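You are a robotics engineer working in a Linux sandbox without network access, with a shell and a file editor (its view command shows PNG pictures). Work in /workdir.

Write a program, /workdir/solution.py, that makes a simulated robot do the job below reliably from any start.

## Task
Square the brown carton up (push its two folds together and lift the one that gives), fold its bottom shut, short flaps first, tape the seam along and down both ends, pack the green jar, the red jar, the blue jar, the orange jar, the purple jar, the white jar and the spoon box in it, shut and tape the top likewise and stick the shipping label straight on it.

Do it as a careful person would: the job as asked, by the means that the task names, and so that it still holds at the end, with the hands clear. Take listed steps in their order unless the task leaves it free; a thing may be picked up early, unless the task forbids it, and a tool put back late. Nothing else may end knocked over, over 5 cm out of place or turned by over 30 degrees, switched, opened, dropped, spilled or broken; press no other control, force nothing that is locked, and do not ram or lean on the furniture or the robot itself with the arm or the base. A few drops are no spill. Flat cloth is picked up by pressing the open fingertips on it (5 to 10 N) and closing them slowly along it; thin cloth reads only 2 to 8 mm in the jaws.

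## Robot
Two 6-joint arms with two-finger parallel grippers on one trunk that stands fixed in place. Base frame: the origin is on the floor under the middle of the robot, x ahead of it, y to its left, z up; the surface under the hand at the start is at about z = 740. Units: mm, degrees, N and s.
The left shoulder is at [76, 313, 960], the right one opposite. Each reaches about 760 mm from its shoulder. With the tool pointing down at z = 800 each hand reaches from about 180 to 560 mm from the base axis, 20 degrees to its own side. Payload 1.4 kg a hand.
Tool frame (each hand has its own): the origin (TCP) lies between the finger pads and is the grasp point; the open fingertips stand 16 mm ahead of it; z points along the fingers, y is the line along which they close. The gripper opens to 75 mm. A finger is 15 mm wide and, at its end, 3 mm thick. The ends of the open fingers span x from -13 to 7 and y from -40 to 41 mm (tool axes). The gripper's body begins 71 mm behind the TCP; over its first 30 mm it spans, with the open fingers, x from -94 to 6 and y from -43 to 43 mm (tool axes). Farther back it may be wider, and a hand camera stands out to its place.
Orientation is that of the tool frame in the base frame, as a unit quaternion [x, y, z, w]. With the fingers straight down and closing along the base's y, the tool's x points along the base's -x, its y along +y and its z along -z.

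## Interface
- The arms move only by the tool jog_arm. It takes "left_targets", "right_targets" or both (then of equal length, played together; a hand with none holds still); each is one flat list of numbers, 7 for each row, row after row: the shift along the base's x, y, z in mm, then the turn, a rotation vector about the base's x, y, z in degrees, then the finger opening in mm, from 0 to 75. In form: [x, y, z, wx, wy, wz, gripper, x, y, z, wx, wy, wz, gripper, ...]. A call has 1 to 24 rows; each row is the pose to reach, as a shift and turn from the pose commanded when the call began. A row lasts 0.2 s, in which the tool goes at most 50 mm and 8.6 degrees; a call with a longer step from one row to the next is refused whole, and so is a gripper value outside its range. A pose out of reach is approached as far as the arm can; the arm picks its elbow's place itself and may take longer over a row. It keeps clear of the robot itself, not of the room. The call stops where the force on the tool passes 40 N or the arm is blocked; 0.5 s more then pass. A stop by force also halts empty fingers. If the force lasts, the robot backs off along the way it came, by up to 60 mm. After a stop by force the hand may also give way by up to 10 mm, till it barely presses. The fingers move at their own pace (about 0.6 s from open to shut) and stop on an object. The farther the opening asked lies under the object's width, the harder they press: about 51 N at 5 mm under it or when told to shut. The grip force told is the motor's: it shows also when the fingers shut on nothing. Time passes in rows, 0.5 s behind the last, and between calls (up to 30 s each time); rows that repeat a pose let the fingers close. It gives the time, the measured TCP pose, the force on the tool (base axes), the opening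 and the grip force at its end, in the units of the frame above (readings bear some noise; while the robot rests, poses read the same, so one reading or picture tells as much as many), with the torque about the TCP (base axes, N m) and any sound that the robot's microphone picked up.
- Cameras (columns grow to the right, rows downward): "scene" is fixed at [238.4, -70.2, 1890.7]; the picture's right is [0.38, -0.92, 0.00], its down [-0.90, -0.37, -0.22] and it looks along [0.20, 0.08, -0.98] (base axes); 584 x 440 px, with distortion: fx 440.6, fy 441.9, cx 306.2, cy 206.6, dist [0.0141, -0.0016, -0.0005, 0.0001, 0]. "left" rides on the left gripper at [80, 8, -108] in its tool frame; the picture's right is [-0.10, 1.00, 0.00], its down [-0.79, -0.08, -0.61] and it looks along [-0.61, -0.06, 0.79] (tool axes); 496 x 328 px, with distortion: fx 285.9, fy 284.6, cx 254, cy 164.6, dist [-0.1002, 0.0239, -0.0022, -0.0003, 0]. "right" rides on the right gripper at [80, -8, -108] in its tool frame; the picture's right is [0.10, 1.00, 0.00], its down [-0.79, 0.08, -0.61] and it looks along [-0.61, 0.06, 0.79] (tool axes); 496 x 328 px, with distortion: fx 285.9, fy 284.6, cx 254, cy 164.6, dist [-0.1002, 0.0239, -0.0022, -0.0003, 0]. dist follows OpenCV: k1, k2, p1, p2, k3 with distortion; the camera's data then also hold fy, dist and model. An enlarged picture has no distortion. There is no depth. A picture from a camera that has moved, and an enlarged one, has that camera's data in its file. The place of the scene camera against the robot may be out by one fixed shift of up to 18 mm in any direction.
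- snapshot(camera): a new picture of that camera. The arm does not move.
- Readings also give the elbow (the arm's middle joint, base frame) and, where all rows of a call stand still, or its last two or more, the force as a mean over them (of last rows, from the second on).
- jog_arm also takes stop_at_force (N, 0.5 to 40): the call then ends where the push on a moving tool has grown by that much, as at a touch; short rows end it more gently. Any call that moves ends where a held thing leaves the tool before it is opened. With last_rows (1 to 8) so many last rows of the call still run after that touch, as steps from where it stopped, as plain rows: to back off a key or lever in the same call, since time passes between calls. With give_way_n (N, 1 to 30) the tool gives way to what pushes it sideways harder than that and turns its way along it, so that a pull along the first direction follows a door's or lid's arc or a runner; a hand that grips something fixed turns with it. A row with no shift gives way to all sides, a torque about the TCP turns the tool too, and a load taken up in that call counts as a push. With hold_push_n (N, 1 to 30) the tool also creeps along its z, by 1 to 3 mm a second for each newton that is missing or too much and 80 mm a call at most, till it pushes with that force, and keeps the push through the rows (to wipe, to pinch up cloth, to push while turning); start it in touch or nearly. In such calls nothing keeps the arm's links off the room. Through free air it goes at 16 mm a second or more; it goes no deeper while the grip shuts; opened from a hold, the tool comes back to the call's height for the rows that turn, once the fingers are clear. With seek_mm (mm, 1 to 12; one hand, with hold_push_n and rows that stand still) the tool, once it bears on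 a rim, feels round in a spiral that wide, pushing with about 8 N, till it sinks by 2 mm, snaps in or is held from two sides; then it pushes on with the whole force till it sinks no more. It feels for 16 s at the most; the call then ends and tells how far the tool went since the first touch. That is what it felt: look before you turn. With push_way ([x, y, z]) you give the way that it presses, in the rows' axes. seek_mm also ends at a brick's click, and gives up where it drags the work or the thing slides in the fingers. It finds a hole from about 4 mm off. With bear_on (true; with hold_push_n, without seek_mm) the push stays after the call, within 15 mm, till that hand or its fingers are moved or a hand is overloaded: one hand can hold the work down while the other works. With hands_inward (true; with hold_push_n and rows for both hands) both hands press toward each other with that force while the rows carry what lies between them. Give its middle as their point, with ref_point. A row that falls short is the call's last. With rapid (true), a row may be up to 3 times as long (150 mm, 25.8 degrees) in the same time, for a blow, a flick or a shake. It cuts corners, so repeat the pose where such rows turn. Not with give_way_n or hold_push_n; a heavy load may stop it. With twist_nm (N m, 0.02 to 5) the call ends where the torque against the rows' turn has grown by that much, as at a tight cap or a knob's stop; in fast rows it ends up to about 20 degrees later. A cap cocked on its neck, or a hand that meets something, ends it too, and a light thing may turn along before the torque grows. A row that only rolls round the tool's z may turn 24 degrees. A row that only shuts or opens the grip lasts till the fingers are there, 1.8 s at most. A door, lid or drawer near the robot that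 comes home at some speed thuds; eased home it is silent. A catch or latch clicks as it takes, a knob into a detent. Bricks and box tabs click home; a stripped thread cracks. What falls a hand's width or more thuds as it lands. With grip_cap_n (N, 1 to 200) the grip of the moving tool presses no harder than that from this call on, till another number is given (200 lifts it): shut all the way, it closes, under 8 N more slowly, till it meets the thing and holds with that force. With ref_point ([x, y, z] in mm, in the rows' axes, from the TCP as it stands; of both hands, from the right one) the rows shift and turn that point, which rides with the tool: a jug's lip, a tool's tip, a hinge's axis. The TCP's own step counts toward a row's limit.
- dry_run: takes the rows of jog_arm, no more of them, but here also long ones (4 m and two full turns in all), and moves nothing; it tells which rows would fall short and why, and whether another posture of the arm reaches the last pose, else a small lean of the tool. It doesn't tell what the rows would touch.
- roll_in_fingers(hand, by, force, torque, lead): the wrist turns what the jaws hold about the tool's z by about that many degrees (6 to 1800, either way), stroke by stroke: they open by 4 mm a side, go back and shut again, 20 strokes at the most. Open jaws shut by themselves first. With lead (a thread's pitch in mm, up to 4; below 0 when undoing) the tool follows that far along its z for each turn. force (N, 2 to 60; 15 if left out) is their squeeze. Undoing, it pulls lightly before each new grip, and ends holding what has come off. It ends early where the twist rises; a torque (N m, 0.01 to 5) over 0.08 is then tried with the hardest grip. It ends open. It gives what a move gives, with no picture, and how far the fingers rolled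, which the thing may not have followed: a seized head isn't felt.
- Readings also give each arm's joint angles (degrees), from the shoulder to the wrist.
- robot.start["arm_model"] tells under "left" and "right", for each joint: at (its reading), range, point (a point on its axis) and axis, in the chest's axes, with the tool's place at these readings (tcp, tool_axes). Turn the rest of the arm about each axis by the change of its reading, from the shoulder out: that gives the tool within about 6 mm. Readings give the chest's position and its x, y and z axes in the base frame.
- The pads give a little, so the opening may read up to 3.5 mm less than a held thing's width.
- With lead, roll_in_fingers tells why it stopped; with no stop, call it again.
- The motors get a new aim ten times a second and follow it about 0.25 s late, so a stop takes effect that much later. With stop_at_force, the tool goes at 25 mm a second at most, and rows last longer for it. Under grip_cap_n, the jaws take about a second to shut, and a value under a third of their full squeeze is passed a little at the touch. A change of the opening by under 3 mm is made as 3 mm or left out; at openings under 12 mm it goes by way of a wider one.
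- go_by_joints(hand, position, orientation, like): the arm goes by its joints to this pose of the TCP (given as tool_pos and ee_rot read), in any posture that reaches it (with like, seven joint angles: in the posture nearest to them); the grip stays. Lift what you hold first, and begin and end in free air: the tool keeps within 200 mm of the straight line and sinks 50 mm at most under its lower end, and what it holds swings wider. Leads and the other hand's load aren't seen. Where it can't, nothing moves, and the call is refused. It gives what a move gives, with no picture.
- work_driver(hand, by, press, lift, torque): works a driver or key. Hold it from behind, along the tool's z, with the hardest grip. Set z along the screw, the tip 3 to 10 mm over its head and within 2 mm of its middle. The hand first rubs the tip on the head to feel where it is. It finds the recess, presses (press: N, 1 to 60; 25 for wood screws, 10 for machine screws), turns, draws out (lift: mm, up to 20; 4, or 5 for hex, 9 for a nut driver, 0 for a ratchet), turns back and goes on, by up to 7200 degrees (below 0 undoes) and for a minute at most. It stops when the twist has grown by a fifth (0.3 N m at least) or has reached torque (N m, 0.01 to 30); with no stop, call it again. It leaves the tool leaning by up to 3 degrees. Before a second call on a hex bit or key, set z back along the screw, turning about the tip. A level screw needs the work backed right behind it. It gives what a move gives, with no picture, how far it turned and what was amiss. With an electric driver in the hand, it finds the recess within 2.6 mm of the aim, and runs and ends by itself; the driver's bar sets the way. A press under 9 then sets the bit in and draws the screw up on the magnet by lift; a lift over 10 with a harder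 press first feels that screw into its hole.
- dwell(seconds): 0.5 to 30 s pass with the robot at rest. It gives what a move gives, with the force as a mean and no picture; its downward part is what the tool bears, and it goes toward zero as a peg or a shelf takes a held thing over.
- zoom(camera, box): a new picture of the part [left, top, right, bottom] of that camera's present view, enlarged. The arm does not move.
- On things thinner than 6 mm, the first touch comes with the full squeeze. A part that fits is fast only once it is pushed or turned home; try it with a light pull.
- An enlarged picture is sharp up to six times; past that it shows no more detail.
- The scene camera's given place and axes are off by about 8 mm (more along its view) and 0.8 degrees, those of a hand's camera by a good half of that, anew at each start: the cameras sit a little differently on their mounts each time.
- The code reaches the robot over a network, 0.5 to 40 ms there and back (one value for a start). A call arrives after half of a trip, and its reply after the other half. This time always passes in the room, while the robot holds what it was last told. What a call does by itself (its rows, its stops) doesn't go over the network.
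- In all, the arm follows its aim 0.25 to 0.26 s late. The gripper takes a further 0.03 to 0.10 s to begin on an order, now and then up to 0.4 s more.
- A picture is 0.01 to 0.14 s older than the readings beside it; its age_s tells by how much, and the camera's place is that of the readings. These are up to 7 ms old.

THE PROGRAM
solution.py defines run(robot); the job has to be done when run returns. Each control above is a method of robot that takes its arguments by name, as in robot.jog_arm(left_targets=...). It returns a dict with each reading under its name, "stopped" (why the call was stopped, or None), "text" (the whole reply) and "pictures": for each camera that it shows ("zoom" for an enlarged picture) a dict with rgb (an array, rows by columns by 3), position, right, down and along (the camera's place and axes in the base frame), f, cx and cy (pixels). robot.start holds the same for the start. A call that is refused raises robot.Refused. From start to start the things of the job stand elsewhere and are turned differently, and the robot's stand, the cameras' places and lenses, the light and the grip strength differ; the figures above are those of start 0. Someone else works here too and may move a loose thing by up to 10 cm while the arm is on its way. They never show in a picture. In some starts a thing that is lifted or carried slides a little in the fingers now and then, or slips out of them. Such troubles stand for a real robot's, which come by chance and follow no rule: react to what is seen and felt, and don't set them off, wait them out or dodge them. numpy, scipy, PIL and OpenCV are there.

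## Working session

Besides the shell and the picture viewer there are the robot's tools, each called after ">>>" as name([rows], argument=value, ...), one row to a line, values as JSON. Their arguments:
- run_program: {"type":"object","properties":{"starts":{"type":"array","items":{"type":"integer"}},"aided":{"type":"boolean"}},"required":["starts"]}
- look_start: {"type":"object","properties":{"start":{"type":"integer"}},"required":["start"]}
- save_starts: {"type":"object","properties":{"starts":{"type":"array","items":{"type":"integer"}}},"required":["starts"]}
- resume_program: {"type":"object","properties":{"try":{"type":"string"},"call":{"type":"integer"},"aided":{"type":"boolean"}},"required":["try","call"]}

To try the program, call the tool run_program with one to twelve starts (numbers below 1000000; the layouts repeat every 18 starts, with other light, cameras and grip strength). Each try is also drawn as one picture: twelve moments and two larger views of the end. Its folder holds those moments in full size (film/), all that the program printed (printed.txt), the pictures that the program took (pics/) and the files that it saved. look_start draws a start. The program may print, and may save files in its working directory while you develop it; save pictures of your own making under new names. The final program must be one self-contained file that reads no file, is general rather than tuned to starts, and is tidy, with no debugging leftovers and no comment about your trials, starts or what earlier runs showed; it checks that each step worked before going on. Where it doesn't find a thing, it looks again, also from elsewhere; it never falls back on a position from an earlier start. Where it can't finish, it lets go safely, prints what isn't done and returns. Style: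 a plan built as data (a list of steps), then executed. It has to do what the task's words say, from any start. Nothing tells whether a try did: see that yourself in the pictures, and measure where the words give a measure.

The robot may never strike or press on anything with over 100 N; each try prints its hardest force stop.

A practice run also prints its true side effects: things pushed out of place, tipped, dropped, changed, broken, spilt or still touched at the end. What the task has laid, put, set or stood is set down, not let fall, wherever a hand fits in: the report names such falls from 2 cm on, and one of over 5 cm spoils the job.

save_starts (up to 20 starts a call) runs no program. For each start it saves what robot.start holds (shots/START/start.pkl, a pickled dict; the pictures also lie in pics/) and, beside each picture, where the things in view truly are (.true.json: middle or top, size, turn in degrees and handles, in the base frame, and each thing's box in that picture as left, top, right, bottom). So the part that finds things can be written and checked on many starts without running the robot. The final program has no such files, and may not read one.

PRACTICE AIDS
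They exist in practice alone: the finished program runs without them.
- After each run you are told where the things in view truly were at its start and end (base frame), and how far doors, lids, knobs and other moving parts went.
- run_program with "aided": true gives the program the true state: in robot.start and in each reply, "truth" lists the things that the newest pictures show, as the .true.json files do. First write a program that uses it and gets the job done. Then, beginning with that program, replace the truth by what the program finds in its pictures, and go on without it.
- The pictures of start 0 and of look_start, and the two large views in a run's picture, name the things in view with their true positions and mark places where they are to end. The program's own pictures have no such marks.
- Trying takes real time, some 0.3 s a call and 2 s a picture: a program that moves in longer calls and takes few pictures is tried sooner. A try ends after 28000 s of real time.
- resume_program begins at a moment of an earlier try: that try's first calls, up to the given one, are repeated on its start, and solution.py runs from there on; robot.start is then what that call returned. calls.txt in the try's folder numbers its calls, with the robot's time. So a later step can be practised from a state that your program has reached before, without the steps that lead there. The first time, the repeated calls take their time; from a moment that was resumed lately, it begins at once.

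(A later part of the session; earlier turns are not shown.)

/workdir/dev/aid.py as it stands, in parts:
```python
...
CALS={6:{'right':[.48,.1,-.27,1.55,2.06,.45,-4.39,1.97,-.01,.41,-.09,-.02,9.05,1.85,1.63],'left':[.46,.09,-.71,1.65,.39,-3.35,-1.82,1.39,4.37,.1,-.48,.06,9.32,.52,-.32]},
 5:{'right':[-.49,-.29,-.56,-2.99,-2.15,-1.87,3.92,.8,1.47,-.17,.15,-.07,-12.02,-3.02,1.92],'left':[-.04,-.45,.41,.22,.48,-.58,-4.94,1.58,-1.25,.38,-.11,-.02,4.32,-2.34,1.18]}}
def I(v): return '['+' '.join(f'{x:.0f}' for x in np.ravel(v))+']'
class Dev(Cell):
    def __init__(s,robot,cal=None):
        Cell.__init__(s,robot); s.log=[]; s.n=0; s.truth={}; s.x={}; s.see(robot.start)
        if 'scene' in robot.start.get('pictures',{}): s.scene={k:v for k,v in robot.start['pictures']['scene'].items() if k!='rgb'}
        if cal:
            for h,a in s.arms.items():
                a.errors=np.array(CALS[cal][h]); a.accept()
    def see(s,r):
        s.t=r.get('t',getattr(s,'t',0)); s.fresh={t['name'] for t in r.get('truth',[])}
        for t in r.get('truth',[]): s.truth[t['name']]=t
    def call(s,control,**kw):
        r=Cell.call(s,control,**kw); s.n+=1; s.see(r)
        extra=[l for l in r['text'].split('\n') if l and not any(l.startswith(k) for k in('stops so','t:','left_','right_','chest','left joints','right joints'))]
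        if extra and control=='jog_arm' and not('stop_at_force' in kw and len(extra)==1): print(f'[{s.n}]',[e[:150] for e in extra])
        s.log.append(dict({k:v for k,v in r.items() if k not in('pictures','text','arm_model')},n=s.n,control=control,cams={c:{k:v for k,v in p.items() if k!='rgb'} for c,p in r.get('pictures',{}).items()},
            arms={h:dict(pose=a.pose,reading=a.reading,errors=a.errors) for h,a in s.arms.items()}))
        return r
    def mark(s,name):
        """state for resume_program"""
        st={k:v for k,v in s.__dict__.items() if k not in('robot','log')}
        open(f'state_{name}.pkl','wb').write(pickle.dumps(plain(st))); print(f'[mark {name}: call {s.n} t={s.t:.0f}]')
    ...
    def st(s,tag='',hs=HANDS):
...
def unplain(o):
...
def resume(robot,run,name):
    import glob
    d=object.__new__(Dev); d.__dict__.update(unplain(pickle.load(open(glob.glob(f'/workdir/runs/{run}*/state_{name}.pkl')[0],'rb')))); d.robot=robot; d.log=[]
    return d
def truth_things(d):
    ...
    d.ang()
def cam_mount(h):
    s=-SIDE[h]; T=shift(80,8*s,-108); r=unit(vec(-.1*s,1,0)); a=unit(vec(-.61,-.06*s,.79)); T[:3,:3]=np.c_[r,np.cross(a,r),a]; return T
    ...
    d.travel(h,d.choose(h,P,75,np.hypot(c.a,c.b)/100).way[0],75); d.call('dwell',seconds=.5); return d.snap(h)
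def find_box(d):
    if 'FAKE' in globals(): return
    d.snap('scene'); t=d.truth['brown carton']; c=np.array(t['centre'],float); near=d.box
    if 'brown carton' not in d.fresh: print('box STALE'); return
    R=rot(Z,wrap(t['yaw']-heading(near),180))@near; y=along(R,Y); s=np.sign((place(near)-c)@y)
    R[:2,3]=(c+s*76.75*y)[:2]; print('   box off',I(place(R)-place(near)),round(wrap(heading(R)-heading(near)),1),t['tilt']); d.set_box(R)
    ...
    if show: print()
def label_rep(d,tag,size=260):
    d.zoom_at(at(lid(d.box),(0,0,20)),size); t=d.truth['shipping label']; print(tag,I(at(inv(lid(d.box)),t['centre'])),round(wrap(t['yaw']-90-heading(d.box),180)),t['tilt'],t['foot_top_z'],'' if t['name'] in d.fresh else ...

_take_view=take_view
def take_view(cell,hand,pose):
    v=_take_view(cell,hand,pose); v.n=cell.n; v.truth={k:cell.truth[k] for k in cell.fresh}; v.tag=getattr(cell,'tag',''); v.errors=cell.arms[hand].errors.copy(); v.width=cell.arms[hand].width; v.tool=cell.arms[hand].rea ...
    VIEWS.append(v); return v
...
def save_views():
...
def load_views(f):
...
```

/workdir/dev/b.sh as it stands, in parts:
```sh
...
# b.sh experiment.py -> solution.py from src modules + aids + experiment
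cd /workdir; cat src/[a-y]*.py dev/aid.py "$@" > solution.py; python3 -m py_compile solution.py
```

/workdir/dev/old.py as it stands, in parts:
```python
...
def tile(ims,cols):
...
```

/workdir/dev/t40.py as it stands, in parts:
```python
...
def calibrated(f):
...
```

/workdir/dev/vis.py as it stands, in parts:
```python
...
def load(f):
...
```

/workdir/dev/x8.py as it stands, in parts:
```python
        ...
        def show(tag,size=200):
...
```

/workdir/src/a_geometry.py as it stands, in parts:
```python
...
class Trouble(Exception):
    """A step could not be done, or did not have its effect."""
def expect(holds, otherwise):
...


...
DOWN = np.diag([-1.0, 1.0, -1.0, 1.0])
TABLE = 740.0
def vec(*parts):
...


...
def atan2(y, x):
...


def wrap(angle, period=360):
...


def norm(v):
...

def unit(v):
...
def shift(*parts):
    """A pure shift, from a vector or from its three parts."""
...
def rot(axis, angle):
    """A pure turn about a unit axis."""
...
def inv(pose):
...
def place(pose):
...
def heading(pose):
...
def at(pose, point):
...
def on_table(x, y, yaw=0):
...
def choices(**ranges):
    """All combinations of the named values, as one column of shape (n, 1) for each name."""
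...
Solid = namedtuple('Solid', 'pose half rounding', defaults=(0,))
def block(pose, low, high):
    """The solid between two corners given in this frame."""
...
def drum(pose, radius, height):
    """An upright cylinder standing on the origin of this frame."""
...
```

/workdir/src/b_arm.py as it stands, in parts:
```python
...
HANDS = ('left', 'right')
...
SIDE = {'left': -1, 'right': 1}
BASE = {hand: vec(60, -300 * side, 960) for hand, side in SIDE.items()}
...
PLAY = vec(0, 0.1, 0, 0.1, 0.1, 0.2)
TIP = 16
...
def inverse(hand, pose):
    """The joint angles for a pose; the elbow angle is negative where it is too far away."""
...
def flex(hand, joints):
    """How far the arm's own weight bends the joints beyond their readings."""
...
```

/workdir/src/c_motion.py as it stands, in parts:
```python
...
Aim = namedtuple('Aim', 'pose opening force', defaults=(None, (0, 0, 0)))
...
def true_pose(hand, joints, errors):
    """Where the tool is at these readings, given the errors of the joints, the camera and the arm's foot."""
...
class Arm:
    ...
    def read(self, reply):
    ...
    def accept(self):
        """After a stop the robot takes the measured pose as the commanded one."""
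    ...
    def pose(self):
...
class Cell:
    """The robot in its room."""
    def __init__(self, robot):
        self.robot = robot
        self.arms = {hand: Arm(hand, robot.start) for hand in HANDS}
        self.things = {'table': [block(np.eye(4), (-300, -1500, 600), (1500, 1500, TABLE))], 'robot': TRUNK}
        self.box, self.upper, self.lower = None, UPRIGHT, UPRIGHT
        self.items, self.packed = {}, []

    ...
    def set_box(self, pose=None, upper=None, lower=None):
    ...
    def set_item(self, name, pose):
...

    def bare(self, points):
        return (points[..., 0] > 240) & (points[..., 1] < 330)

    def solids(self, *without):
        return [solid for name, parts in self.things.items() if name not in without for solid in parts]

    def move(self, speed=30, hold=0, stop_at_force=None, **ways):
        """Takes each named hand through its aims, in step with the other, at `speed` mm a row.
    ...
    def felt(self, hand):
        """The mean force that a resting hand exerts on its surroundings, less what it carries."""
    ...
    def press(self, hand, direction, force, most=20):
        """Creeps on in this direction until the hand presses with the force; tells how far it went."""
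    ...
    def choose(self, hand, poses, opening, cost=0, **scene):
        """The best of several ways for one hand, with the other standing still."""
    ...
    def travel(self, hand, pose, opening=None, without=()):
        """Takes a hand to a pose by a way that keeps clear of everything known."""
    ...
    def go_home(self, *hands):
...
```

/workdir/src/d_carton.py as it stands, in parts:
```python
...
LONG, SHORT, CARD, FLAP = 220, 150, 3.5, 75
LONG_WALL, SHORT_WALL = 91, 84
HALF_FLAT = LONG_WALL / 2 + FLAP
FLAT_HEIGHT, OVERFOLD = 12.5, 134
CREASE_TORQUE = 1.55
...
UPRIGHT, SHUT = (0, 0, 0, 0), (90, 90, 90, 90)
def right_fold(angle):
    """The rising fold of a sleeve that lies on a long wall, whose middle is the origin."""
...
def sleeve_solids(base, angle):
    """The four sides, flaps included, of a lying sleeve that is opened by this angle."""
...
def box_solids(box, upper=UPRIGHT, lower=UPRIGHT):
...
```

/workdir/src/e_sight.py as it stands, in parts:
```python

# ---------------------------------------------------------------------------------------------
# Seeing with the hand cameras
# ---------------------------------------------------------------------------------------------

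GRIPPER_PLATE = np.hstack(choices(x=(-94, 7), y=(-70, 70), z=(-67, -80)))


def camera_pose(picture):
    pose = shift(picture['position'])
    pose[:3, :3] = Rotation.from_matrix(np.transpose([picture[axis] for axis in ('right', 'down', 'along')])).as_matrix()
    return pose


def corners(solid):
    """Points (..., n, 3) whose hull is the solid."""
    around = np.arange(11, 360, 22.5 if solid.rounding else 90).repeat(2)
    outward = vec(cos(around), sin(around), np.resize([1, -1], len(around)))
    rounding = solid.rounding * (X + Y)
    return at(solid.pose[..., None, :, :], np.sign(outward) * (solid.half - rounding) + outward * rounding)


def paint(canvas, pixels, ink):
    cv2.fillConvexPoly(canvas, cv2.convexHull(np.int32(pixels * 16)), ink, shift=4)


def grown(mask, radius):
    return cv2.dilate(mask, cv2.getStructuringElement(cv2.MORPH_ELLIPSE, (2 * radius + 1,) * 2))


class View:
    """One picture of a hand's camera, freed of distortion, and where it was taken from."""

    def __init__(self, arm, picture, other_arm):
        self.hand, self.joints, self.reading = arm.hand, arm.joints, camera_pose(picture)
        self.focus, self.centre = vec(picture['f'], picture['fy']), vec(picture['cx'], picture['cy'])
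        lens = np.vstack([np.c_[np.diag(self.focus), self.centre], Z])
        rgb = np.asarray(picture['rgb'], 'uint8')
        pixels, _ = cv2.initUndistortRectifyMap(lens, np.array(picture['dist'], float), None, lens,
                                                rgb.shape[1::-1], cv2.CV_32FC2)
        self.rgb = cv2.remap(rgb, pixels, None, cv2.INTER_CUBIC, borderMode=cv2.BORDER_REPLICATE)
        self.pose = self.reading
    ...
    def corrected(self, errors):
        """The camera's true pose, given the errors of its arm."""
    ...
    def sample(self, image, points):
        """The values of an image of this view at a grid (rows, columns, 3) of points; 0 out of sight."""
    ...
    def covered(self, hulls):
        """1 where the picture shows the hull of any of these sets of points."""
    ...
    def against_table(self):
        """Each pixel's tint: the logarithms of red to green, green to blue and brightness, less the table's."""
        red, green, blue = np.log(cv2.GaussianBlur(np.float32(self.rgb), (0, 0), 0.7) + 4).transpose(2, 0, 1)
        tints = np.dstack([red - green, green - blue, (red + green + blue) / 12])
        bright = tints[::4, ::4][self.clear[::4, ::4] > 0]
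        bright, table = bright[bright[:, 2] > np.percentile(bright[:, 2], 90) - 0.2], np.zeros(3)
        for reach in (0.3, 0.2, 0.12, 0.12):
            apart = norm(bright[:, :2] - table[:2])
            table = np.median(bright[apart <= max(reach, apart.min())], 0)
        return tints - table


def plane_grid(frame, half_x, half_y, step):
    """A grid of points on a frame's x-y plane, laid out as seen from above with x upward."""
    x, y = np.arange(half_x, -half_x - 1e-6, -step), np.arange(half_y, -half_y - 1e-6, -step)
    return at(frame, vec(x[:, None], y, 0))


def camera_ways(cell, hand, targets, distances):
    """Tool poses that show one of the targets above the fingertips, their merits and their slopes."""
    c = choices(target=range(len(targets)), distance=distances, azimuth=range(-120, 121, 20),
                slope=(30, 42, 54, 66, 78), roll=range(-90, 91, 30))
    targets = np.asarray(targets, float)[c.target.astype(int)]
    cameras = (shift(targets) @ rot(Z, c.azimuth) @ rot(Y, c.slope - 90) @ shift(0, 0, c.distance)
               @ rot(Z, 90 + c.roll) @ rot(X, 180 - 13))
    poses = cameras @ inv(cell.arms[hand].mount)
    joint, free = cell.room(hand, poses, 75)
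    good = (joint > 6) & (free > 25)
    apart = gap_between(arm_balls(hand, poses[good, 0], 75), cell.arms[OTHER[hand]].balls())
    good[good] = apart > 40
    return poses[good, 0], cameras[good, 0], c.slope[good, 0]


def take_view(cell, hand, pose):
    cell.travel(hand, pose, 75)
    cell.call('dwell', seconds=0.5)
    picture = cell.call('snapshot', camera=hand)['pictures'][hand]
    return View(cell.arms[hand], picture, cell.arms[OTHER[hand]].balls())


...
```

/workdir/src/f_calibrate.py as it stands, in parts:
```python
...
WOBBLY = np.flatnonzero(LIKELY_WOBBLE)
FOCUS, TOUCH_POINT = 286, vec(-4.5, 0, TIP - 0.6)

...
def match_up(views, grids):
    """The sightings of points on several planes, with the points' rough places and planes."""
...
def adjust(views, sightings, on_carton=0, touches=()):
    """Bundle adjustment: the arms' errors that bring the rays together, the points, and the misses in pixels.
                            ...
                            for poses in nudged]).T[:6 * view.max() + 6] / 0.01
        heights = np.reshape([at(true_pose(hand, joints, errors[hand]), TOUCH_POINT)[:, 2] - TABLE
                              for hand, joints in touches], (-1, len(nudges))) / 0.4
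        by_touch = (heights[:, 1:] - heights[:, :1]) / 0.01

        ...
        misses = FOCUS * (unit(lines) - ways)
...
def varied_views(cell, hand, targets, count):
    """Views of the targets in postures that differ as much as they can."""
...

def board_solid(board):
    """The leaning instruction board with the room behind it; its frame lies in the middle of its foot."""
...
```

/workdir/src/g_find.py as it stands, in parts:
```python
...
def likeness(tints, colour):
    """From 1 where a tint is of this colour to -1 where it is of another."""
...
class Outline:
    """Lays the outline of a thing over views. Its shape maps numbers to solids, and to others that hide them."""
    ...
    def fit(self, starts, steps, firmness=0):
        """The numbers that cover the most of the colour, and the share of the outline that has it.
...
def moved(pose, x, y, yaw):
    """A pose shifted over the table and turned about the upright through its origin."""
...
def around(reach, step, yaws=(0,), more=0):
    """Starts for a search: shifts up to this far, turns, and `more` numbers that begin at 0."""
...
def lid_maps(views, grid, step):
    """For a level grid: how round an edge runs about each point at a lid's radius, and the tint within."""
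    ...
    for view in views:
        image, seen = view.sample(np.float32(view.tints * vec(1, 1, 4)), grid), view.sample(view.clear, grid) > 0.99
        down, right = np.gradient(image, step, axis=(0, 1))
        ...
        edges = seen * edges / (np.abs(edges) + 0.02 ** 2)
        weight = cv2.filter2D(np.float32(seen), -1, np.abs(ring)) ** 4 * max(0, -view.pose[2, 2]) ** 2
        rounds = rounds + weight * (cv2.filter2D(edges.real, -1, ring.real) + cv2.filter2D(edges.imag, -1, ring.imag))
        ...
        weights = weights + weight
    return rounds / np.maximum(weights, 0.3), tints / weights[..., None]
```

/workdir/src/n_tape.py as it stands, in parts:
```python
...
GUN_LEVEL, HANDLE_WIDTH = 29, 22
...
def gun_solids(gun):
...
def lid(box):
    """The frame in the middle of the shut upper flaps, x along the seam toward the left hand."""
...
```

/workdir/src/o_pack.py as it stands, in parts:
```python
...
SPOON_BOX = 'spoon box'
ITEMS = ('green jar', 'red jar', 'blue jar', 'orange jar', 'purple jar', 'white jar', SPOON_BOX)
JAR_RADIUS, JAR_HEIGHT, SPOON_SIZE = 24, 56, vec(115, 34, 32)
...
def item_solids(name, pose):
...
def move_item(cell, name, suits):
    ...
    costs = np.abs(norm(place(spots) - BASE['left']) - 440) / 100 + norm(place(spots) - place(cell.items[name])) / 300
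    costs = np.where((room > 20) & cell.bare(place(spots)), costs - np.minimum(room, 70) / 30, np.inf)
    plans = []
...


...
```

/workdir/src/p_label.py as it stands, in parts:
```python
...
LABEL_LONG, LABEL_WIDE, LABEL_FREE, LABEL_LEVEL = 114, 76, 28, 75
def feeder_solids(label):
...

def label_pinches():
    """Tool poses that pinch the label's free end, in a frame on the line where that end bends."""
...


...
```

View /workdir/pics/m.png

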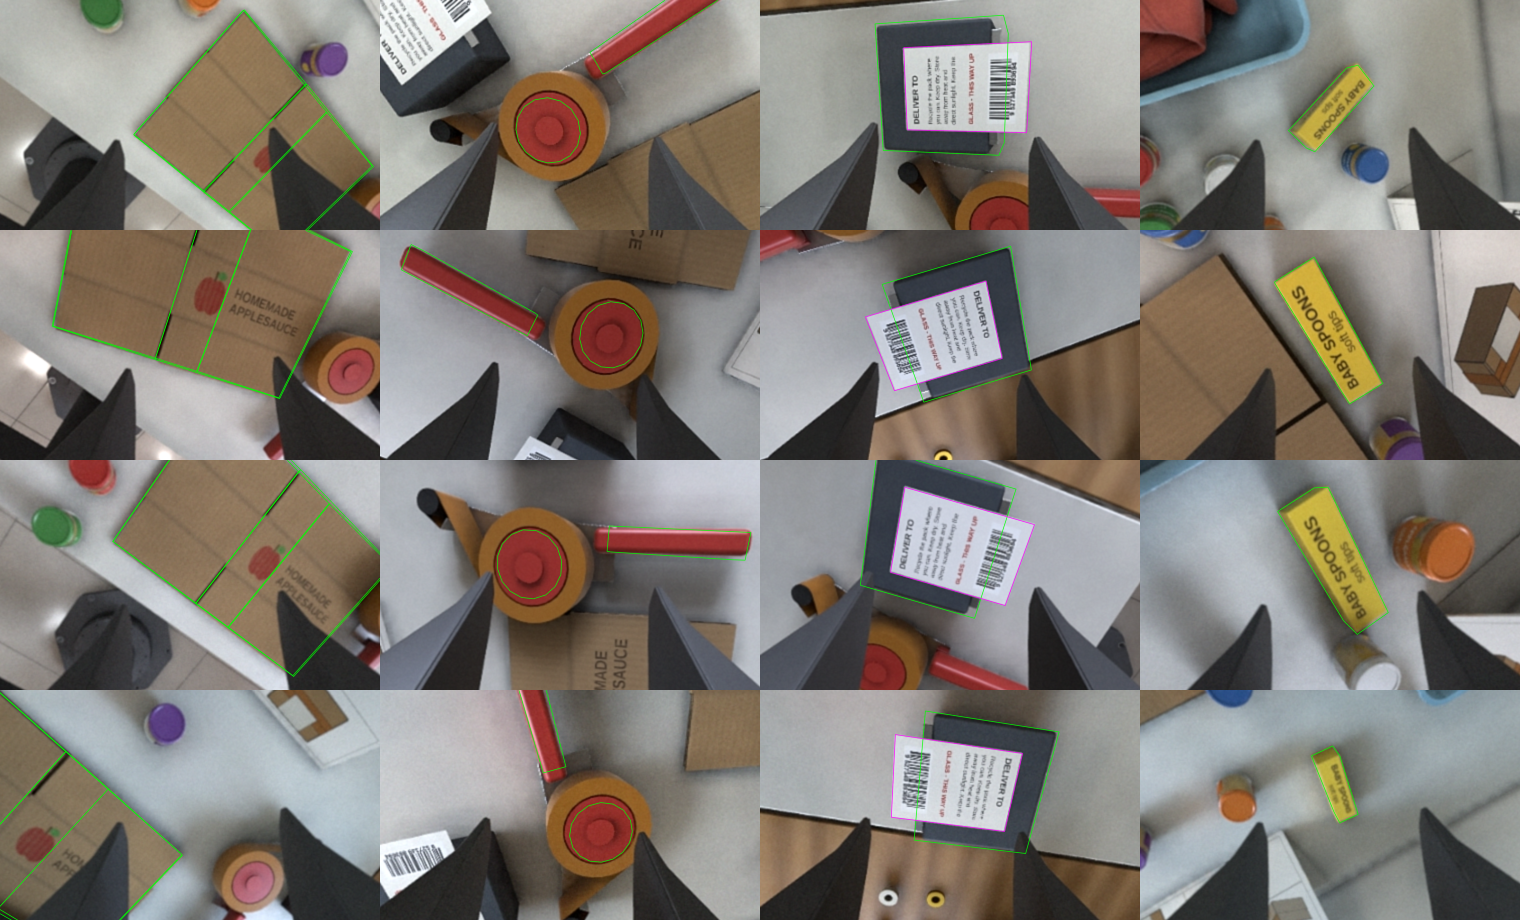

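```bash
cd /workdir; cat > dev/t42.py <<'E'
from t41 import *
ims=[]
AL={0:(3.5,.5,.1),11:(8.2,.9,.2),14:(.4,-1.9,.1),3:(-11.3,-3.2,.1)}
def shape(g,x0,x1,w,yc,z0,z1,hx,hy,hz,r,kz):
    return [Solid(g@shift((x0+x1)/2,yc,(z0+z1)/2),vec((x1-x0)/2,w,(z1-z0)/2)[:,None]),],hx,hy,hz,r,kz
for f in sorted(glob.glob('/workdir/runs/057*/views.pkl')):
    s,V,truth,flat=calibrated(f); A=inv(shift(*AL[s][:2],0)@rot(Z,AL[s][2])); g=truth['red tape gun']; G=A@on_table(*g['handles'][0][:2],g['yaw'])@shift(0,0,GUN_LEVEL)
    W=[v for v in V if v.sample(v.clear,plane_grid(G@shift(50,10,0),110,40,5)).mean()>.5]
    n0=vec(-57.5,62,11,0,-17,17,128.7,28.3,28,36); L=[likeness(v.tints,'red')*v.clear for v in W]
    def sol(n): return [block(G,(n[0],n[3]-n[2],n[4]),(n[1],n[3]+n[2],n[5])),drum(G@shift(n[6],n[7],n[8]-1),n[9],1)]
    from scipy.optimize import minimize
    r=minimize(lambda n:-sum((v.covered(map(corners,sol(n)))*l).sum() for v,l in zip(W,L)),n0,method='Powell',options=dict(xtol=.01,ftol=1e-4)); print(s,len(W),r.x,g['size'],g['centre'],g['handles'])
    if s in(3,14):
        for v in [v for v in V if v.tag=='carton'][:12:2]:
            im=np.clip(v.rgb*1.3,0,255); ims.append(cv2.resize(np.hstack([im,np.dstack([127+127*likeness(v.tints,'card')*v.clear]*3)]),None,fx=.5,fy=.5,interpolation=cv2.INTER_AREA))
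    if s==0:
        grid=plane_grid(shift(480,200,796),340,340,2); R,Tn=lid_maps(V,grid,2); sc=np.minimum(R,R*likeness(Tn,'white'))
        for _ in range(4): k=np.unravel_index(sc.argmax(),sc.shape); print(grid[k],sc[k],Tn[k].round(2).tolist()); sc[norm(grid-grid[k])<30]=0
show(tile(ims,3))
E
cd dev; time python3 t42.py
```

```text
0 12 [-58.5  68.6   9.2   0.6 -11.5  13.9 128.6  27.   25.2  36.1] [307.0, 125.0, 58.0] [506.0, -381.0, 769.0] [[414.0, -402.0, 769.0]]
[540. 216. 796.] 0.6435524180856284 [-0.01, -0.02, 0.04]
[190. 328. 796.] 0.5958880134761081 [-0.0, -0.03, 0.14]
[180. 392. 796.] 0.25708821531587384 [0.03, 0.03, -0.02]
[758. -26. 796.] 0.2216491535453811 [0.04, 0.06, -0.04]
11 8 [-58.9  68.2   8.1   0.7 -14.8  14.9 128.2  26.5  25.4  36.2] [307.0, 125.0, 58.0] [511.0, -177.0, 769.0] [[418.0, -196.0, 769.0]]
14 11 [-56.7  71.9   9.2  -1.1 -13.   13.5 130.7  27.6  25.   36.1] [307.0, 125.0, 58.0] [556.0, -266.0, 769.0] [[462.0, -281.0, 769.0]]
3 8 [-60.1  69.1   9.5  -1.7  -9.3   9.7 127.3  25.5  26.9  36. ] [307.0, 125.0, 58.0] [360.0, -172.0, 769.0] [[269.0, -200.0, 769.0]]
real	0m14.979s
user	0m15.164s
sys	0m0.540s
```

View /workdir/pics/m.png

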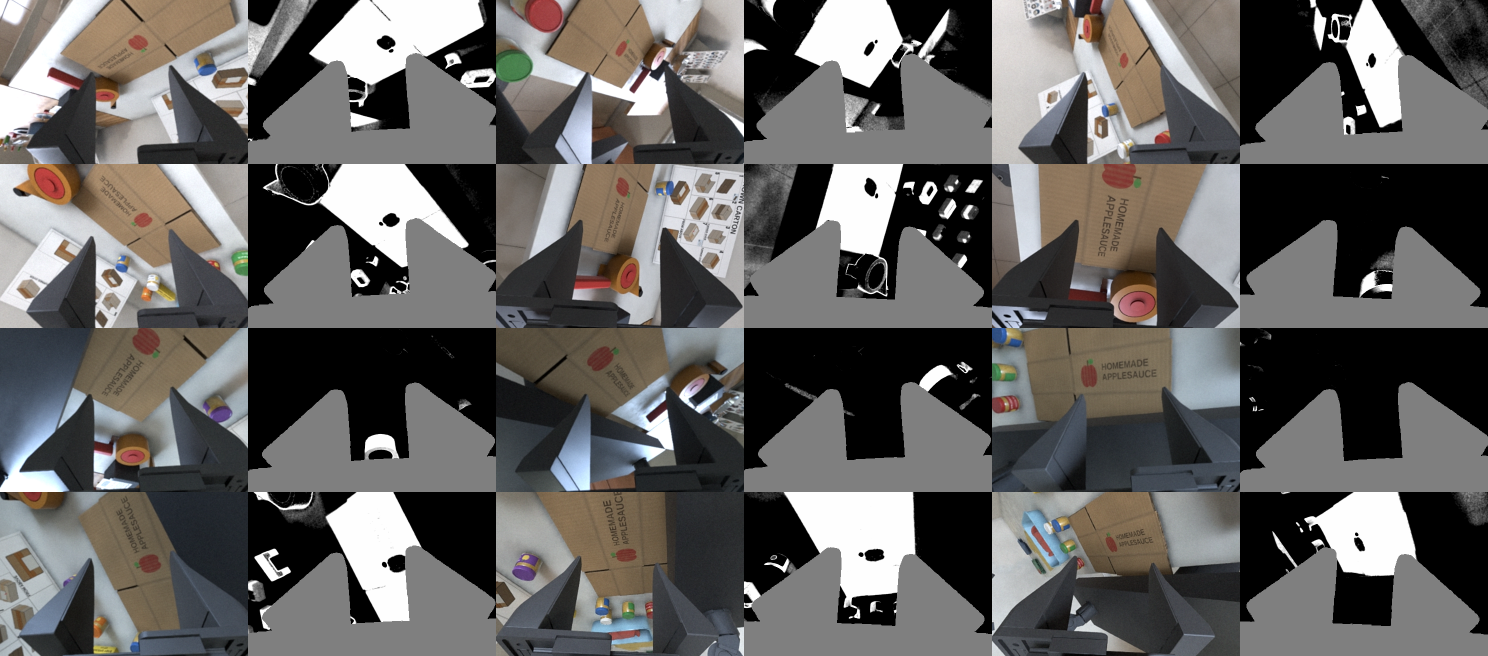

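```bash
cd /workdir; python3 - <<'E'
p='src/e_sight.py'; s=open(p).read()
i=s.index("        bright = tints[::4"); j=s.index("def plane_grid")
s=s[:i]+'''        pixels, table = tints[::4, ::4][self.clear[::4, ::4] > 0], np.zeros(3)
        for reach in (0.14, 0.1, 0.1):
            apart = norm(pixels[:, :2] - table[:2])
            grey = pixels[apart <= max(reach, apart.min())]
            table = np.median(grey[grey[:, 2] >= np.percentile(grey[:, 2], 85) - 0.12], 0)
        return np.float32(tints - table)


'''+s[j:]
s=s.replace('''def take_view(cell, hand, pose):
    cell.travel(hand, pose, 75)
''','''def take_view(cell, hand, pose=None):
    if pose is not None:
        cell.travel(hand, pose, 75)
''')
s=s.replace('''    good = (joint > 6) & (free > 25)
''','''    shoulder_loaded = flex(hand, inverse(hand, poses[:, 0]))[:, 1] > PLAY[1] + 0.05
    good = (joint > 6) & (free > 25) & shoulder_loaded
''')
open(p,'w').write(s)

p='src/g_find.py'; s=open(p).read()
s=s.replace("np.float32(view.tints * vec(1, 1, 4))","view.tints * np.float32([1, 1, 4])")
s=s.replace("max(0, -view.pose[2, 2]) ** 2","unit(place(view.pose) - grid)[..., 2] ** 4").replace("np.maximum(weights, 0.3)","np.maximum(weights, 0.2)")
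s+='''

Found = namedtuple('Found', 'pose sure more', defaults=((),))


def outline_search(cell, name, colour, shape, yaws, more=0):
    """A search for a thing near a pose. Its shape may have `more` angles that are near 0."""
    def search(views, near, reach=110):
        outline = Outline(views, colour, lambda x, y, yaw, *angles: shape(moved(near, x, y, yaw), *angles),
                          cell.solids('table', 'board', 'clutter', 'unknown', name))
        numbers, share = outline.fit(around(reach, 22, yaws, more), [12, 12, 6] + [8] * more,
                                     np.array([0, 0, 0] + [0.15] * more))
        return Found(moved(near, *numbers[:3]), share > 0.72, numbers[3:])
    return search


def lid_scores(cell, name, rounds, tints, grid):
    """How much each point of the grid looks like the middle of this jar's lid."""
    return np.minimum(rounds, rounds * likeness(tints, name.split()[0])) * (cell.inside_table(grid) > -40)


def item_search(cell, name):
    if name == SPOON_BOX:
        return outline_search(cell, name, 'yellow', lambda pose: (item_solids(name, pose), []), range(-90, 90, 30))

    def search(views, near, reach=125):
        grid = plane_grid(shift(place(near) + JAR_HEIGHT * Z), reach, reach, 1)
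        scores = lid_scores(cell, name, *lid_maps(views, grid, 1), grid)
        return Found(shift(grid.reshape(-1, 3)[scores.argmax()] - JAR_HEIGHT * Z), scores.max() > 0.5)
    return search


def locate(cell, name, search, guess, hands, distance, middle=(0, 0, 0)):
    """Looks for a thing where it should be, again from other sides, and then round about."""
    guesses = [moved(guess, x, y, 0) for x, y in ((0, 0), (0, 0), (130, 0), (0, -130), (-130, 0), (0, 130))]
    earlier = []
    for _ in range(8):
        near, views = guesses.pop(0), []
        for hand in hands:
            views.append(look(cell, hand, at(near, middle), distance, name, unlike=views + earlier))
            if hands.count(hand) == 1 or len(views) == len(hands):
                cell.go_home(hand)
        found, earlier = search(views, near), views
        if found.sure and norm(place(found.pose) - place(near)) < distance / 5:
            return found
        guesses = [found.pose] * bool(found.sure) + guesses or [guess]
    raise Trouble(f'the {name} is not to be seen')


def sleeve_search(cell, angle):
    return outline_search(cell, 'carton', 'card', lambda base, more: (sleeve_solids(base, angle + more * (angle > 10)), []),
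                          (-24, -12, 0, 12, 24), 1)


def find_sleeve(cell):
    """Finds the lying sleeve, and how far it stands open."""
    middle = right_fold(cell.opened) / 2 + LONG / 4 * Y
    found = locate(cell, 'carton', sleeve_search(cell, cell.opened), cell.sleeve, HANDS, 400, middle)
    cell.set_sleeve(found.pose, cell.opened + found.more[0])


def find_box(cell):
    """Finds the box, and the angles of those upper flaps that show in its outline."""
    def shape(box, *more):
        return box_solids(box, np.add(np.transpose(more), cell.upper).T, cell.lower), []

    found = locate(cell, 'carton', outline_search(cell, 'carton', 'card', shape, (-24, -12, 0, 12, 24), 4),
                   cell.box, HANDS, 400)
    cell.set_box(found.pose)
    return found.more + cell.upper


def gun_search(cell):
    def red_parts(gun):
        return [block(gun, (-58, -9.5, -13), (70, 9.5, 13)), drum(gun @ shift(128.7, 27.5, 24.5), 36, 1)], []
    return outline_search(cell, 'gun', 'red', red_parts, range(-30, 31, 15))


def find_gun(cell):
    cell.set_gun(locate(cell, 'gun', gun_search(cell), cell.gun, ['right'] * 2, 320, (60, 15, 0)).pose)


def label_search(cell):
    def feeder_round_label(label):
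        return [block(label, (-24, -57, -LABEL_LEVEL), (84, 57, -1))], [label_solid(label)]
    return outline_search(cell, 'feeder', 'slate', feeder_round_label, range(-30, 31, 15))


def find_label(cell):
    cell.label = locate(cell, 'feeder', label_search(cell), cell.label, ['right'] * 2, 250).pose
    cell.things['feeder'] = feeder_solids(cell.label)


def find_item(cell, name):
    cell.set_item(name, locate(cell, name, item_search(cell, name), cell.items[name], ['left'], 260, 30 * Z).pose)
'''
open(p,'w').write(s)

p='src/f_calibrate.py'; s=open(p).read()
s=s[:s.index('def board_solid')].rstrip()+'\n'
s=s.replace("TOUCH_POINT)[:, 2] - TABLE\n","TOUCH_POINT)[:, 2] - TOUCH_LEVEL\n").replace("vec(-4.5, 0, TIP - 0.6)","vec(-4.5, 0, TIP)\nTOUCH_LEVEL = TABLE - 0.6")
open(p,'w').write(s)

open('src/h_survey.py','w').write('''

# ---------------------------------------------------------------------------------------------
# Getting to know the table
# ---------------------------------------------------------------------------------------------

BOARD_LEAN, BOARD_SIZE, HIGHEST_THING = 57, vec(300, 420), 80
# Where to look first, from the middle of the flat carton.
BOARD_GUESS, GUN_GUESS, LABEL_GUESS = vec(265, 0, 0), vec(-50, -275, 0), vec(80, -430, 0)
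GOODS_GUESSES = ((200, 20, 0), (250, 250, 0), (100, 300, 0), (-50, 300, 0), (80, 480, 0))


def board_solid(foot, spare=0):
    """The leaning instruction board and the room behind it, from the middle of its foot."""
    half = BOARD_SIZE[1] / 2 + 5 + 10 * spare
    return block(foot @ rot(Y, -BOARD_LEAN), (0, -half, -250), (BOARD_SIZE[0] + spare, half, spare))


def flat_middle(cell):
    return at(cell.sleeve, -SHORT / 2 * Y)


def fit_flat(cell, views, reach):
    found = sleeve_search(cell, FLAT_ANGLE)(views, cell.sleeve, reach)
    cell.set_sleeve(found.pose, FLAT_ANGLE)
    return found.sure


def feel_carton(cell, hand):
    """Presses the fingertips lightly on the flat carton, and tells the joints' readings there."""
    arm, c = cell.arms[hand], choices(x=(-30, 0), y=range(-200, 51, 25), lean=(0, 12, 25))
    spots = at(cell.sleeve, vec(c.x, c.y, FLAT_HEIGHT))
    outward = atan2(*np.moveaxis(spots - BASE[hand], -1, 0)[1::-1])
    poses = shift(spots + vec(90, 4)[:, None] * Z) @ rot(Z, outward) @ rot(Y, -c.lean) @ DOWN @ shift(-TOUCH_POINT)
    above, near = cell.choose(hand, poses, 0, c.lean / 40 + np.abs(c.y + 75 + 100 * SIDE[hand]) / 400,
                              without=['unknown', 'carton']).way
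    cell.travel(hand, above, 0)
    cell.move(speed=15, hold=1, **{hand: Aim(near)})
    expect(cell.press(hand, -Z, 5, most=25) < 25, 'the fingertips did not meet the carton')
    joints = arm.joints; cell.st('felt', [hand]); print(cell.felt(hand), at(arm.pose, TOUCH_POINT))
    cell.move(speed=20, **{hand: Aim(shift(0, 0, 30) @ above)})
    cell.go_home(hand)
    return hand, joints


def correct(cell, views, errors):
    for hand, arm in cell.arms.items():
        arm.errors = errors[hand]
        arm.aim = true_pose(hand, inverse(hand, arm.command), arm.errors)
    for view in views:
        view.pose = view.corrected(errors[view.hand])


def fit_board(foot, points):
    """The middle of the board's foot, from points of its print."""
    def local(numbers):
        return at(inv(moved(foot, numbers[0], 0, numbers[1]) @ rot(Y, -BOARD_LEAN)), points)

    numbers = vec(0, 0)
    for scale in (30, 8, 2):
        numbers = least_squares(lambda numbers: local(numbers)[:, 2], numbers, loss='cauchy', f_scale=scale).x
    up, across, off = local(numbers).T
    across = np.sort(across[(np.abs(off) < 3) & (up > 25)])
    expect(len(across) > 30, 'the board is not to be seen'); print('board', numbers, len(across), across[[1, -2]])
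    return moved(foot, numbers[0], 0, numbers[1]) @ shift(0, across[[1, -2]].mean(), 0)


def calibrate(cell):
    """Finds the flat carton and the board, and with their help the errors of the arms' readings."""
    cell.things['unknown'] = [block(np.eye(4), (150, -1500, 700), (1500, 1500, TABLE + HIGHEST_THING + 10))]
    cell.things['board'] = [board_solid(on_table(520, 0), 50)]
    cell.go_home('right', 'left')
    views = []
    for hand in HANDS:
        views += [look(cell, hand, vec(x, -SIDE[hand] * y, TABLE), 450, 'unknown') for x, y in ((450, 150), (350, 0))]
        cell.go_home(hand)
    cell.sleeve = on_table(390, 85)
    fit_flat(cell, views, 200)
    foot = shift(flat_middle(cell) + BOARD_GUESS)
    cell.things['board'] = [board_solid(foot, 55)]
    board = foot @ rot(Y, -BOARD_LEAN) @ shift(BOARD_SIZE[0] / 2, 0, 0)
    for hand in HANDS:
        views += varied_views(cell, hand, [at(cell.sleeve, (10, -135, FLAT_HEIGHT))], 7)
        views += varied_views(cell, hand, at(board, vec(-30, vec(-90, 90), 0)), 6)
        cell.go_home(hand)
    sightings = match_up(views, [plane_grid(cell.sleeve @ shift(0, -SHORT / 2, FLAT_HEIGHT), 160, 230, 0.8),
                                 plane_grid(board, 200, 300, 0.8)])
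    errors, points, misses = adjust(views, sightings)
    expect(len(points) > 100 and np.median(misses) < 0.5, 'the pictures do not agree with each other')
    correct(cell, views, errors)
    fit_flat(cell, views[:11], 66)
    cell.things['board'] = [board_solid(fit_board(foot, points[sightings.plane == 1]))]
    x, y, _ = at(inv(cell.sleeve), points).T
    on_carton = (sightings.plane == 0) & (np.abs(x) < LONG_WALL / 2) & (np.abs(y + SHORT) < LONG / 2)
    touches = [feel_carton(cell, hand) for hand in HANDS]
    cell.x['cal'] = sightings, on_carton, touches, len(views)
    errors, points, _ = adjust(views, sightings, on_carton)
    correct(cell, views, errors)
    expect(fit_flat(cell, views[:11], 22), 'the flat carton is not to be seen')
    cell.board = fit_board(foot, points[sightings.plane == 1])
    cell.things['board'] = [board_solid(cell.board)]
    cell.views = views


def map_clutter(cell, views):
    """Blocks round whatever else stands on the goods' side of the table."""
    grid = plane_grid(shift(flat_middle(cell) + vec(120, 440, 55)), 260, 300, 5)
    odd = seen = 0
    for view in views:
        free = view.clear * (1 - grown(view.covered(map(corners, cell.solids('table', 'unknown'))), 4))
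        weight = view.sample(free, grid) * unit(place(view.pose) - grid)[..., 2] ** 4
        odd, seen = odd + weight * (norm(view.sample(view.tints, grid)[..., :2]) > 0.15), seen + weight
    patches, count = ndimage.label(ndimage.binary_opening(odd > 0.6 * seen + 0.05, iterations=2))
    boxes = [cv2.minAreaRect(np.float32(grid[patches == number + 1, :2])) for number in range(count)]
    cell.x['clutter'] = odd, seen, grid
    return [block(on_table(*middle, yaw), (-long / 2 - 5, -wide / 2 - 5, 0), (long / 2 + 5, wide / 2 + 5, HIGHEST_THING - 8))
            for middle, (long, wide), yaw in boxes if long * wide > 3000]


def survey(cell):
    """Finds the tape gun, the label, the goods and what else stands near them."""
    middle = flat_middle(cell)
    cell.gun, cell.label = shift(middle + GUN_GUESS + GUN_LEVEL * Z), shift(middle + LABEL_GUESS + LABEL_LEVEL * Z)
    find_gun(cell)
    find_label(cell)
    cell.gun_home = cell.gun
    cell.views += [look(cell, 'left', middle + guess, 340, 'unknown') for guess in GOODS_GUESSES]
    cell.go_home('left')
    footing = [corners(solid)[:, :2] for name in ('carton', 'gun', 'feeder') for solid in cell.things[name]]
    footing.append(at(cell.board, vec(0, vec(-0.5, 0.5) * BOARD_SIZE[1], 0))[:, :2])
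    cell.table = spatial.ConvexHull(np.vstack([*footing, middle[:2] + vec(vec(-120, 350), 600)])).equations
    region = shift(middle + vec(110, 170, 0))
    grid = plane_grid(region @ shift(0, 0, JAR_HEIGHT), 290, 380, 2)
    rounds, tints = lid_maps(cell.views, grid, 2)
    for name in ITEMS[:-1]:
        scores = lid_scores(cell, name, rounds, tints, grid); print(name, round(scores.max(), 2), end=' ')
        cell.set_item(name, shift(grid.reshape(-1, 3)[scores.argmax()] - JAR_HEIGHT * Z))
        if scores.max() < 0.4:
            find_item(cell, name)
    found = item_search(cell, SPOON_BOX)(cell.views[-len(GOODS_GUESSES):], region, 290)
    cell.set_item(SPOON_BOX, found.pose)
    if not found.sure:
        find_item(cell, SPOON_BOX)
    cell.things['clutter'] = map_clutter(cell, cell.views)
    footing += [corners(cell.things[name][0])[:, :2] for name in ITEMS]
    cell.table = spatial.ConvexHull(np.vstack(footing)).equations
    del cell.things['unknown']
''')
p='src/c_motion.py'; s=open(p).read()
i=s.index("        self.box, self.upper, self.lower = None"); j=s.index("    def call(")
s=s[:i]+'''        self.sleeve, self.opened = None, FLAT_ANGLE
        self.box, self.upper, self.lower = None, UPRIGHT, UPRIGHT
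        self.gun = self.gun_home = self.label = self.board = self.table = None
        self.items, self.packed, self.views = {}, [], []

'''+s[j:]
i=s.index("    def bare("); j=s.index("    def solids(")
s=s[:i]+'''    def set_sleeve(self, base, angle):
        self.sleeve, self.opened, self.things['carton'] = base, angle, sleeve_solids(base, angle)

    def set_gun(self, pose):
        self.gun, self.things['gun'] = pose, gun_solids(pose)

    def inside_table(self, points):
        """How far points lie inside the part of the table that is known because things stood on it."""
        return -(points[..., :2] @ self.table[:, :2].T + self.table[:, 2]).max(-1)

'''+s[j:]
open(p,'w').write(s)
p='src/d_carton.py'; s=open(p).read()
s=s.replace("FLAT_HEIGHT, OVERFOLD = 12.5, 134","FLAT_HEIGHT, FLAT_ANGLE, OVERFOLD = 12.5, 2, 134").rstrip()+'\n'
open(p,'w').write(s)
p='src/p_label.py'; s=open(p).read()
s=s.replace('''def label_pinches''','''def label_solid(label):
    return block(label, (-LABEL_LONG / 2, -LABEL_WIDE / 2, 0), (LABEL_LONG / 2, LABEL_WIDE / 2, 0.2))


def label_pinches''')
open(p,'w').write(s)
p='src/o_pack.py'; s=open(p).read()
s=s.replace("cell.bare(place(spots))","(cell.inside_table(place(spots)) > 10)")
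open(p,'w').write(s)

p='dev/aid.py'; s=open(p).read()
i=s.index("def find_box(d):"); j=s.index("def label_rep"); s=s[:i]+s[j:]
i=s.index("def cam_mount"); j=s.index("def label_rep"); s=s[:i]+s[j:]
s=s.replace("def take_view(cell,hand,pose):","def take_view(cell,hand,pose=None):").replace("if k not in('robot','log')}","if k not in('robot','log','views')}").replace("d.log=[]\n    return d","d.log=[]; d.views=[]\n    return d")
s+='''
import builtins
def print(*a,**k):
    """everything goes to out.txt; only say() reaches the reply"""
    if 'FAKE' in globals() or __name__=='solution' and 'runs' not in __import__('os').getcwd() and not IN_SIM: return builtins.print(*a,**k)
    with open('out.txt','a') as f: builtins.print(*a,**k,file=f)
def say(*a): builtins.print(*a)
IN_SIM=[]
def compare_truth(d):
    """perceived places against the truth, after a rigid fit (kept as d.gauge: mine -> true)"""
    T=d.truth; P={n:(place(d.items[n]),T[n]['centre']) for n in ITEMS if n in T}
    P.update(flat=(place(d.sleeve),T['brown carton']['centre']),gun=(place(d.gun),T['red tape gun']['handles'][0]),label=(place(d.label),T['shipping label']['centre']))
    A,B=[np.array([[*p[k][:2],0] for p in P.values()]) for k in(0,1)]
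    r=least_squares(lambda x:(at(shift(*x[:2],0)@rot(Z,x[2]),A)-B)[:,:2].ravel(),np.zeros(3),loss='soft_l1'); d.gauge=shift(*r.x[:2],0)@rot(Z,r.x[2])
    return f'gauge{r.x} '+' '.join(f'{n[:3]}{I(e)}' for n,e in zip(P,r.fun.reshape(-1,2)))+' yaw'+str(vec(wrap(heading(d.sleeve)-T['brown carton']['yaw']-90),wrap(heading(d.gun)-T['red tape gun']['yaw']),wrap(heading(d.label)-T['shipping label']['yaw']-90),wrap(heading(d.items[SPOON_BOX])-T[SPOON_BOX]['yaw'],180))+r.x[2])
'''
s=s.replace("def __init__(s,robot,cal=None):\n        Cell.__init__(s,robot);","def __init__(s,robot,cal=None):\n        IN_SIM.append(1); Cell.__init__(s,robot);").replace("    import glob\n","    import glob; IN_SIM.append(1)\n")
s=s.replace("""    if 'FAKE' in globals() or __name__=='solution' and 'runs' not in __import__('os').getcwd() and not IN_SIM:""","    if 'FAKE' in globals() or not IN_SIM:")
i=s.index("CALS="); j=s.index("def I("); s=s[:i]+s[j:]
s=s.replace("""        if cal:
            for h,a in s.arms.items():
                a.errors=np.array(CALS[cal][h]); a.accept()
""","")
open(p,'w').write(s)
E
cat > dev/x16.py <<'E'
def run(robot):
    d=cell=Dev(robot); t0=time.time()
    try:
        calibrate(d); print('calibrated',d.t,time.time()-t0); survey(d); print('surveyed',d.t,time.time()-t0); print(compare_truth(d)); d.mark('seen')
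        d.touch=[]
        for h in HANDS:
            c=choices(x=range(200,700,20),y=range(-500,500,20),lean=(0,25)); P=on_table(c.x,c.y)@rot(Z,atan2(c.y-BASE[h][1],c.x-60))@shift(0,0,vec(60,4))@rot(Y,-c.lean)@DOWN@shift(4.5,0,-TIP)
            cost=np.where(d.inside_table(place(P[:,0]))>-15,norm(place(P[:,0])-flat_middle(d))/400+c.lean[:,0]/60,np.inf)
            o=d.choose(h,P,0,cost); d.travel(h,o.way[0],0); d.move(speed=15,hold=1,**{h:Aim(o.way[1])}); a=d.arms[h]; d.press(h,-Z,5,25); d.touch.append((h,a.joints)); print('table',h,at(a.pose,TOUCH_POINT),d.felt(h))
            d.move(**{h:Aim(o.way[0])}); d.go_home(h)
        d.mark('felt')
    except Exception:
        import traceback; print(traceback.format_exc()); say(traceback.format_exc()[-300:])
    finally: save_views()
E
cat > dev/replay.py <<'E'
"""fake robot whose pictures are replaced by the recorded views of a run (for catching errors in the perception flow)"""
import sys; sys.argv=sys.argv[:2]; run=sys.argv[1]; sys.argv[1]=run.split('start')[1]
sys.path.insert(0,'/workdir'); import solution as S,pickle,numpy as np
V=S.load_views(f'/workdir/runs/{run}/views.pkl'); T=S.unplain(pickle.load(open(f'/workdir/runs/{run}/state_seen.pkl','rb')))['truth']; used=set()
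def pick(cell,hand,tags):
    cell.truth=T; c=[k for k,v in enumerate(V) if v.hand==hand and v.tag in tags]; k=([k for k in c if k not in used] or c)[0]; used.add(k); v=V[k]; v.pose=v.corrected(cell.arms[hand].errors); return v
_look,_var=S.look,S.varied_views
def look(cell,hand,target,distance,name=None,unlike=()):
    _look(cell,hand,target,distance,name,unlike); return pick(cell,hand,{'gun':['gun'],'feeder':['label'],'unknown':['survey'] if distance==450 else ['white jar','spoon box','purple jar']}.get(name,[name,'survey']))
S.look=look; S.varied_views=lambda cell,hand,t,n:[pick(cell,hand,['carton' if n==7 else 'board']) for _ in _var(cell,hand,t,n)]
exec(open('/workdir/dev/fake.py').read())
E
dev/b.sh dev/x16.py; time python3 dev/replay.py 057_start14
```

```text
board [12.6  9.3] 239 [-132.3  238.8]
[132] felt |L p[485 107 732] e[-0 0 0] F[-0.  0.  0.] w0
[0. 0. 0.] [488.9 104.9 731.5]
[167] felt |R p[484 -122 731] e[-0 -0 -0] F[-0. -0.  0.] w0
[0. 0. 0.] [ 488.2 -120.2  731.5]
board [12.9  9.2] 244 [-132.2  239.2]
calibrated 148.39999999999986 19.838231325149536
green jar 0.85 red jar 0.8 blue jar 0.77 orange jar 0.74 purple jar 0.76 white jar 0.66 surveyed 185.6999999999999 27.27502465248108
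gauge[ 0.6 -1.4  0. ] gre[-1 0] red[-1 1] blu[-3 0] ora[1 -1] pur[0 2] whi[0 0] spo[0 1] fla[1 0] gun[45 -86] lab[-1 -2] yaw[-0.2 -2.8 -0.5 -1. ]
[mark seen: call 207 t=186]
table left [359.9  20.1 719. ] [0. 0. 0.]
table right [360.  20. 719.] [0. 0. 0.]
[mark felt: call 277 t=225]
real	0m29.982s
user	0m32.648s
sys	0m1.872s
```

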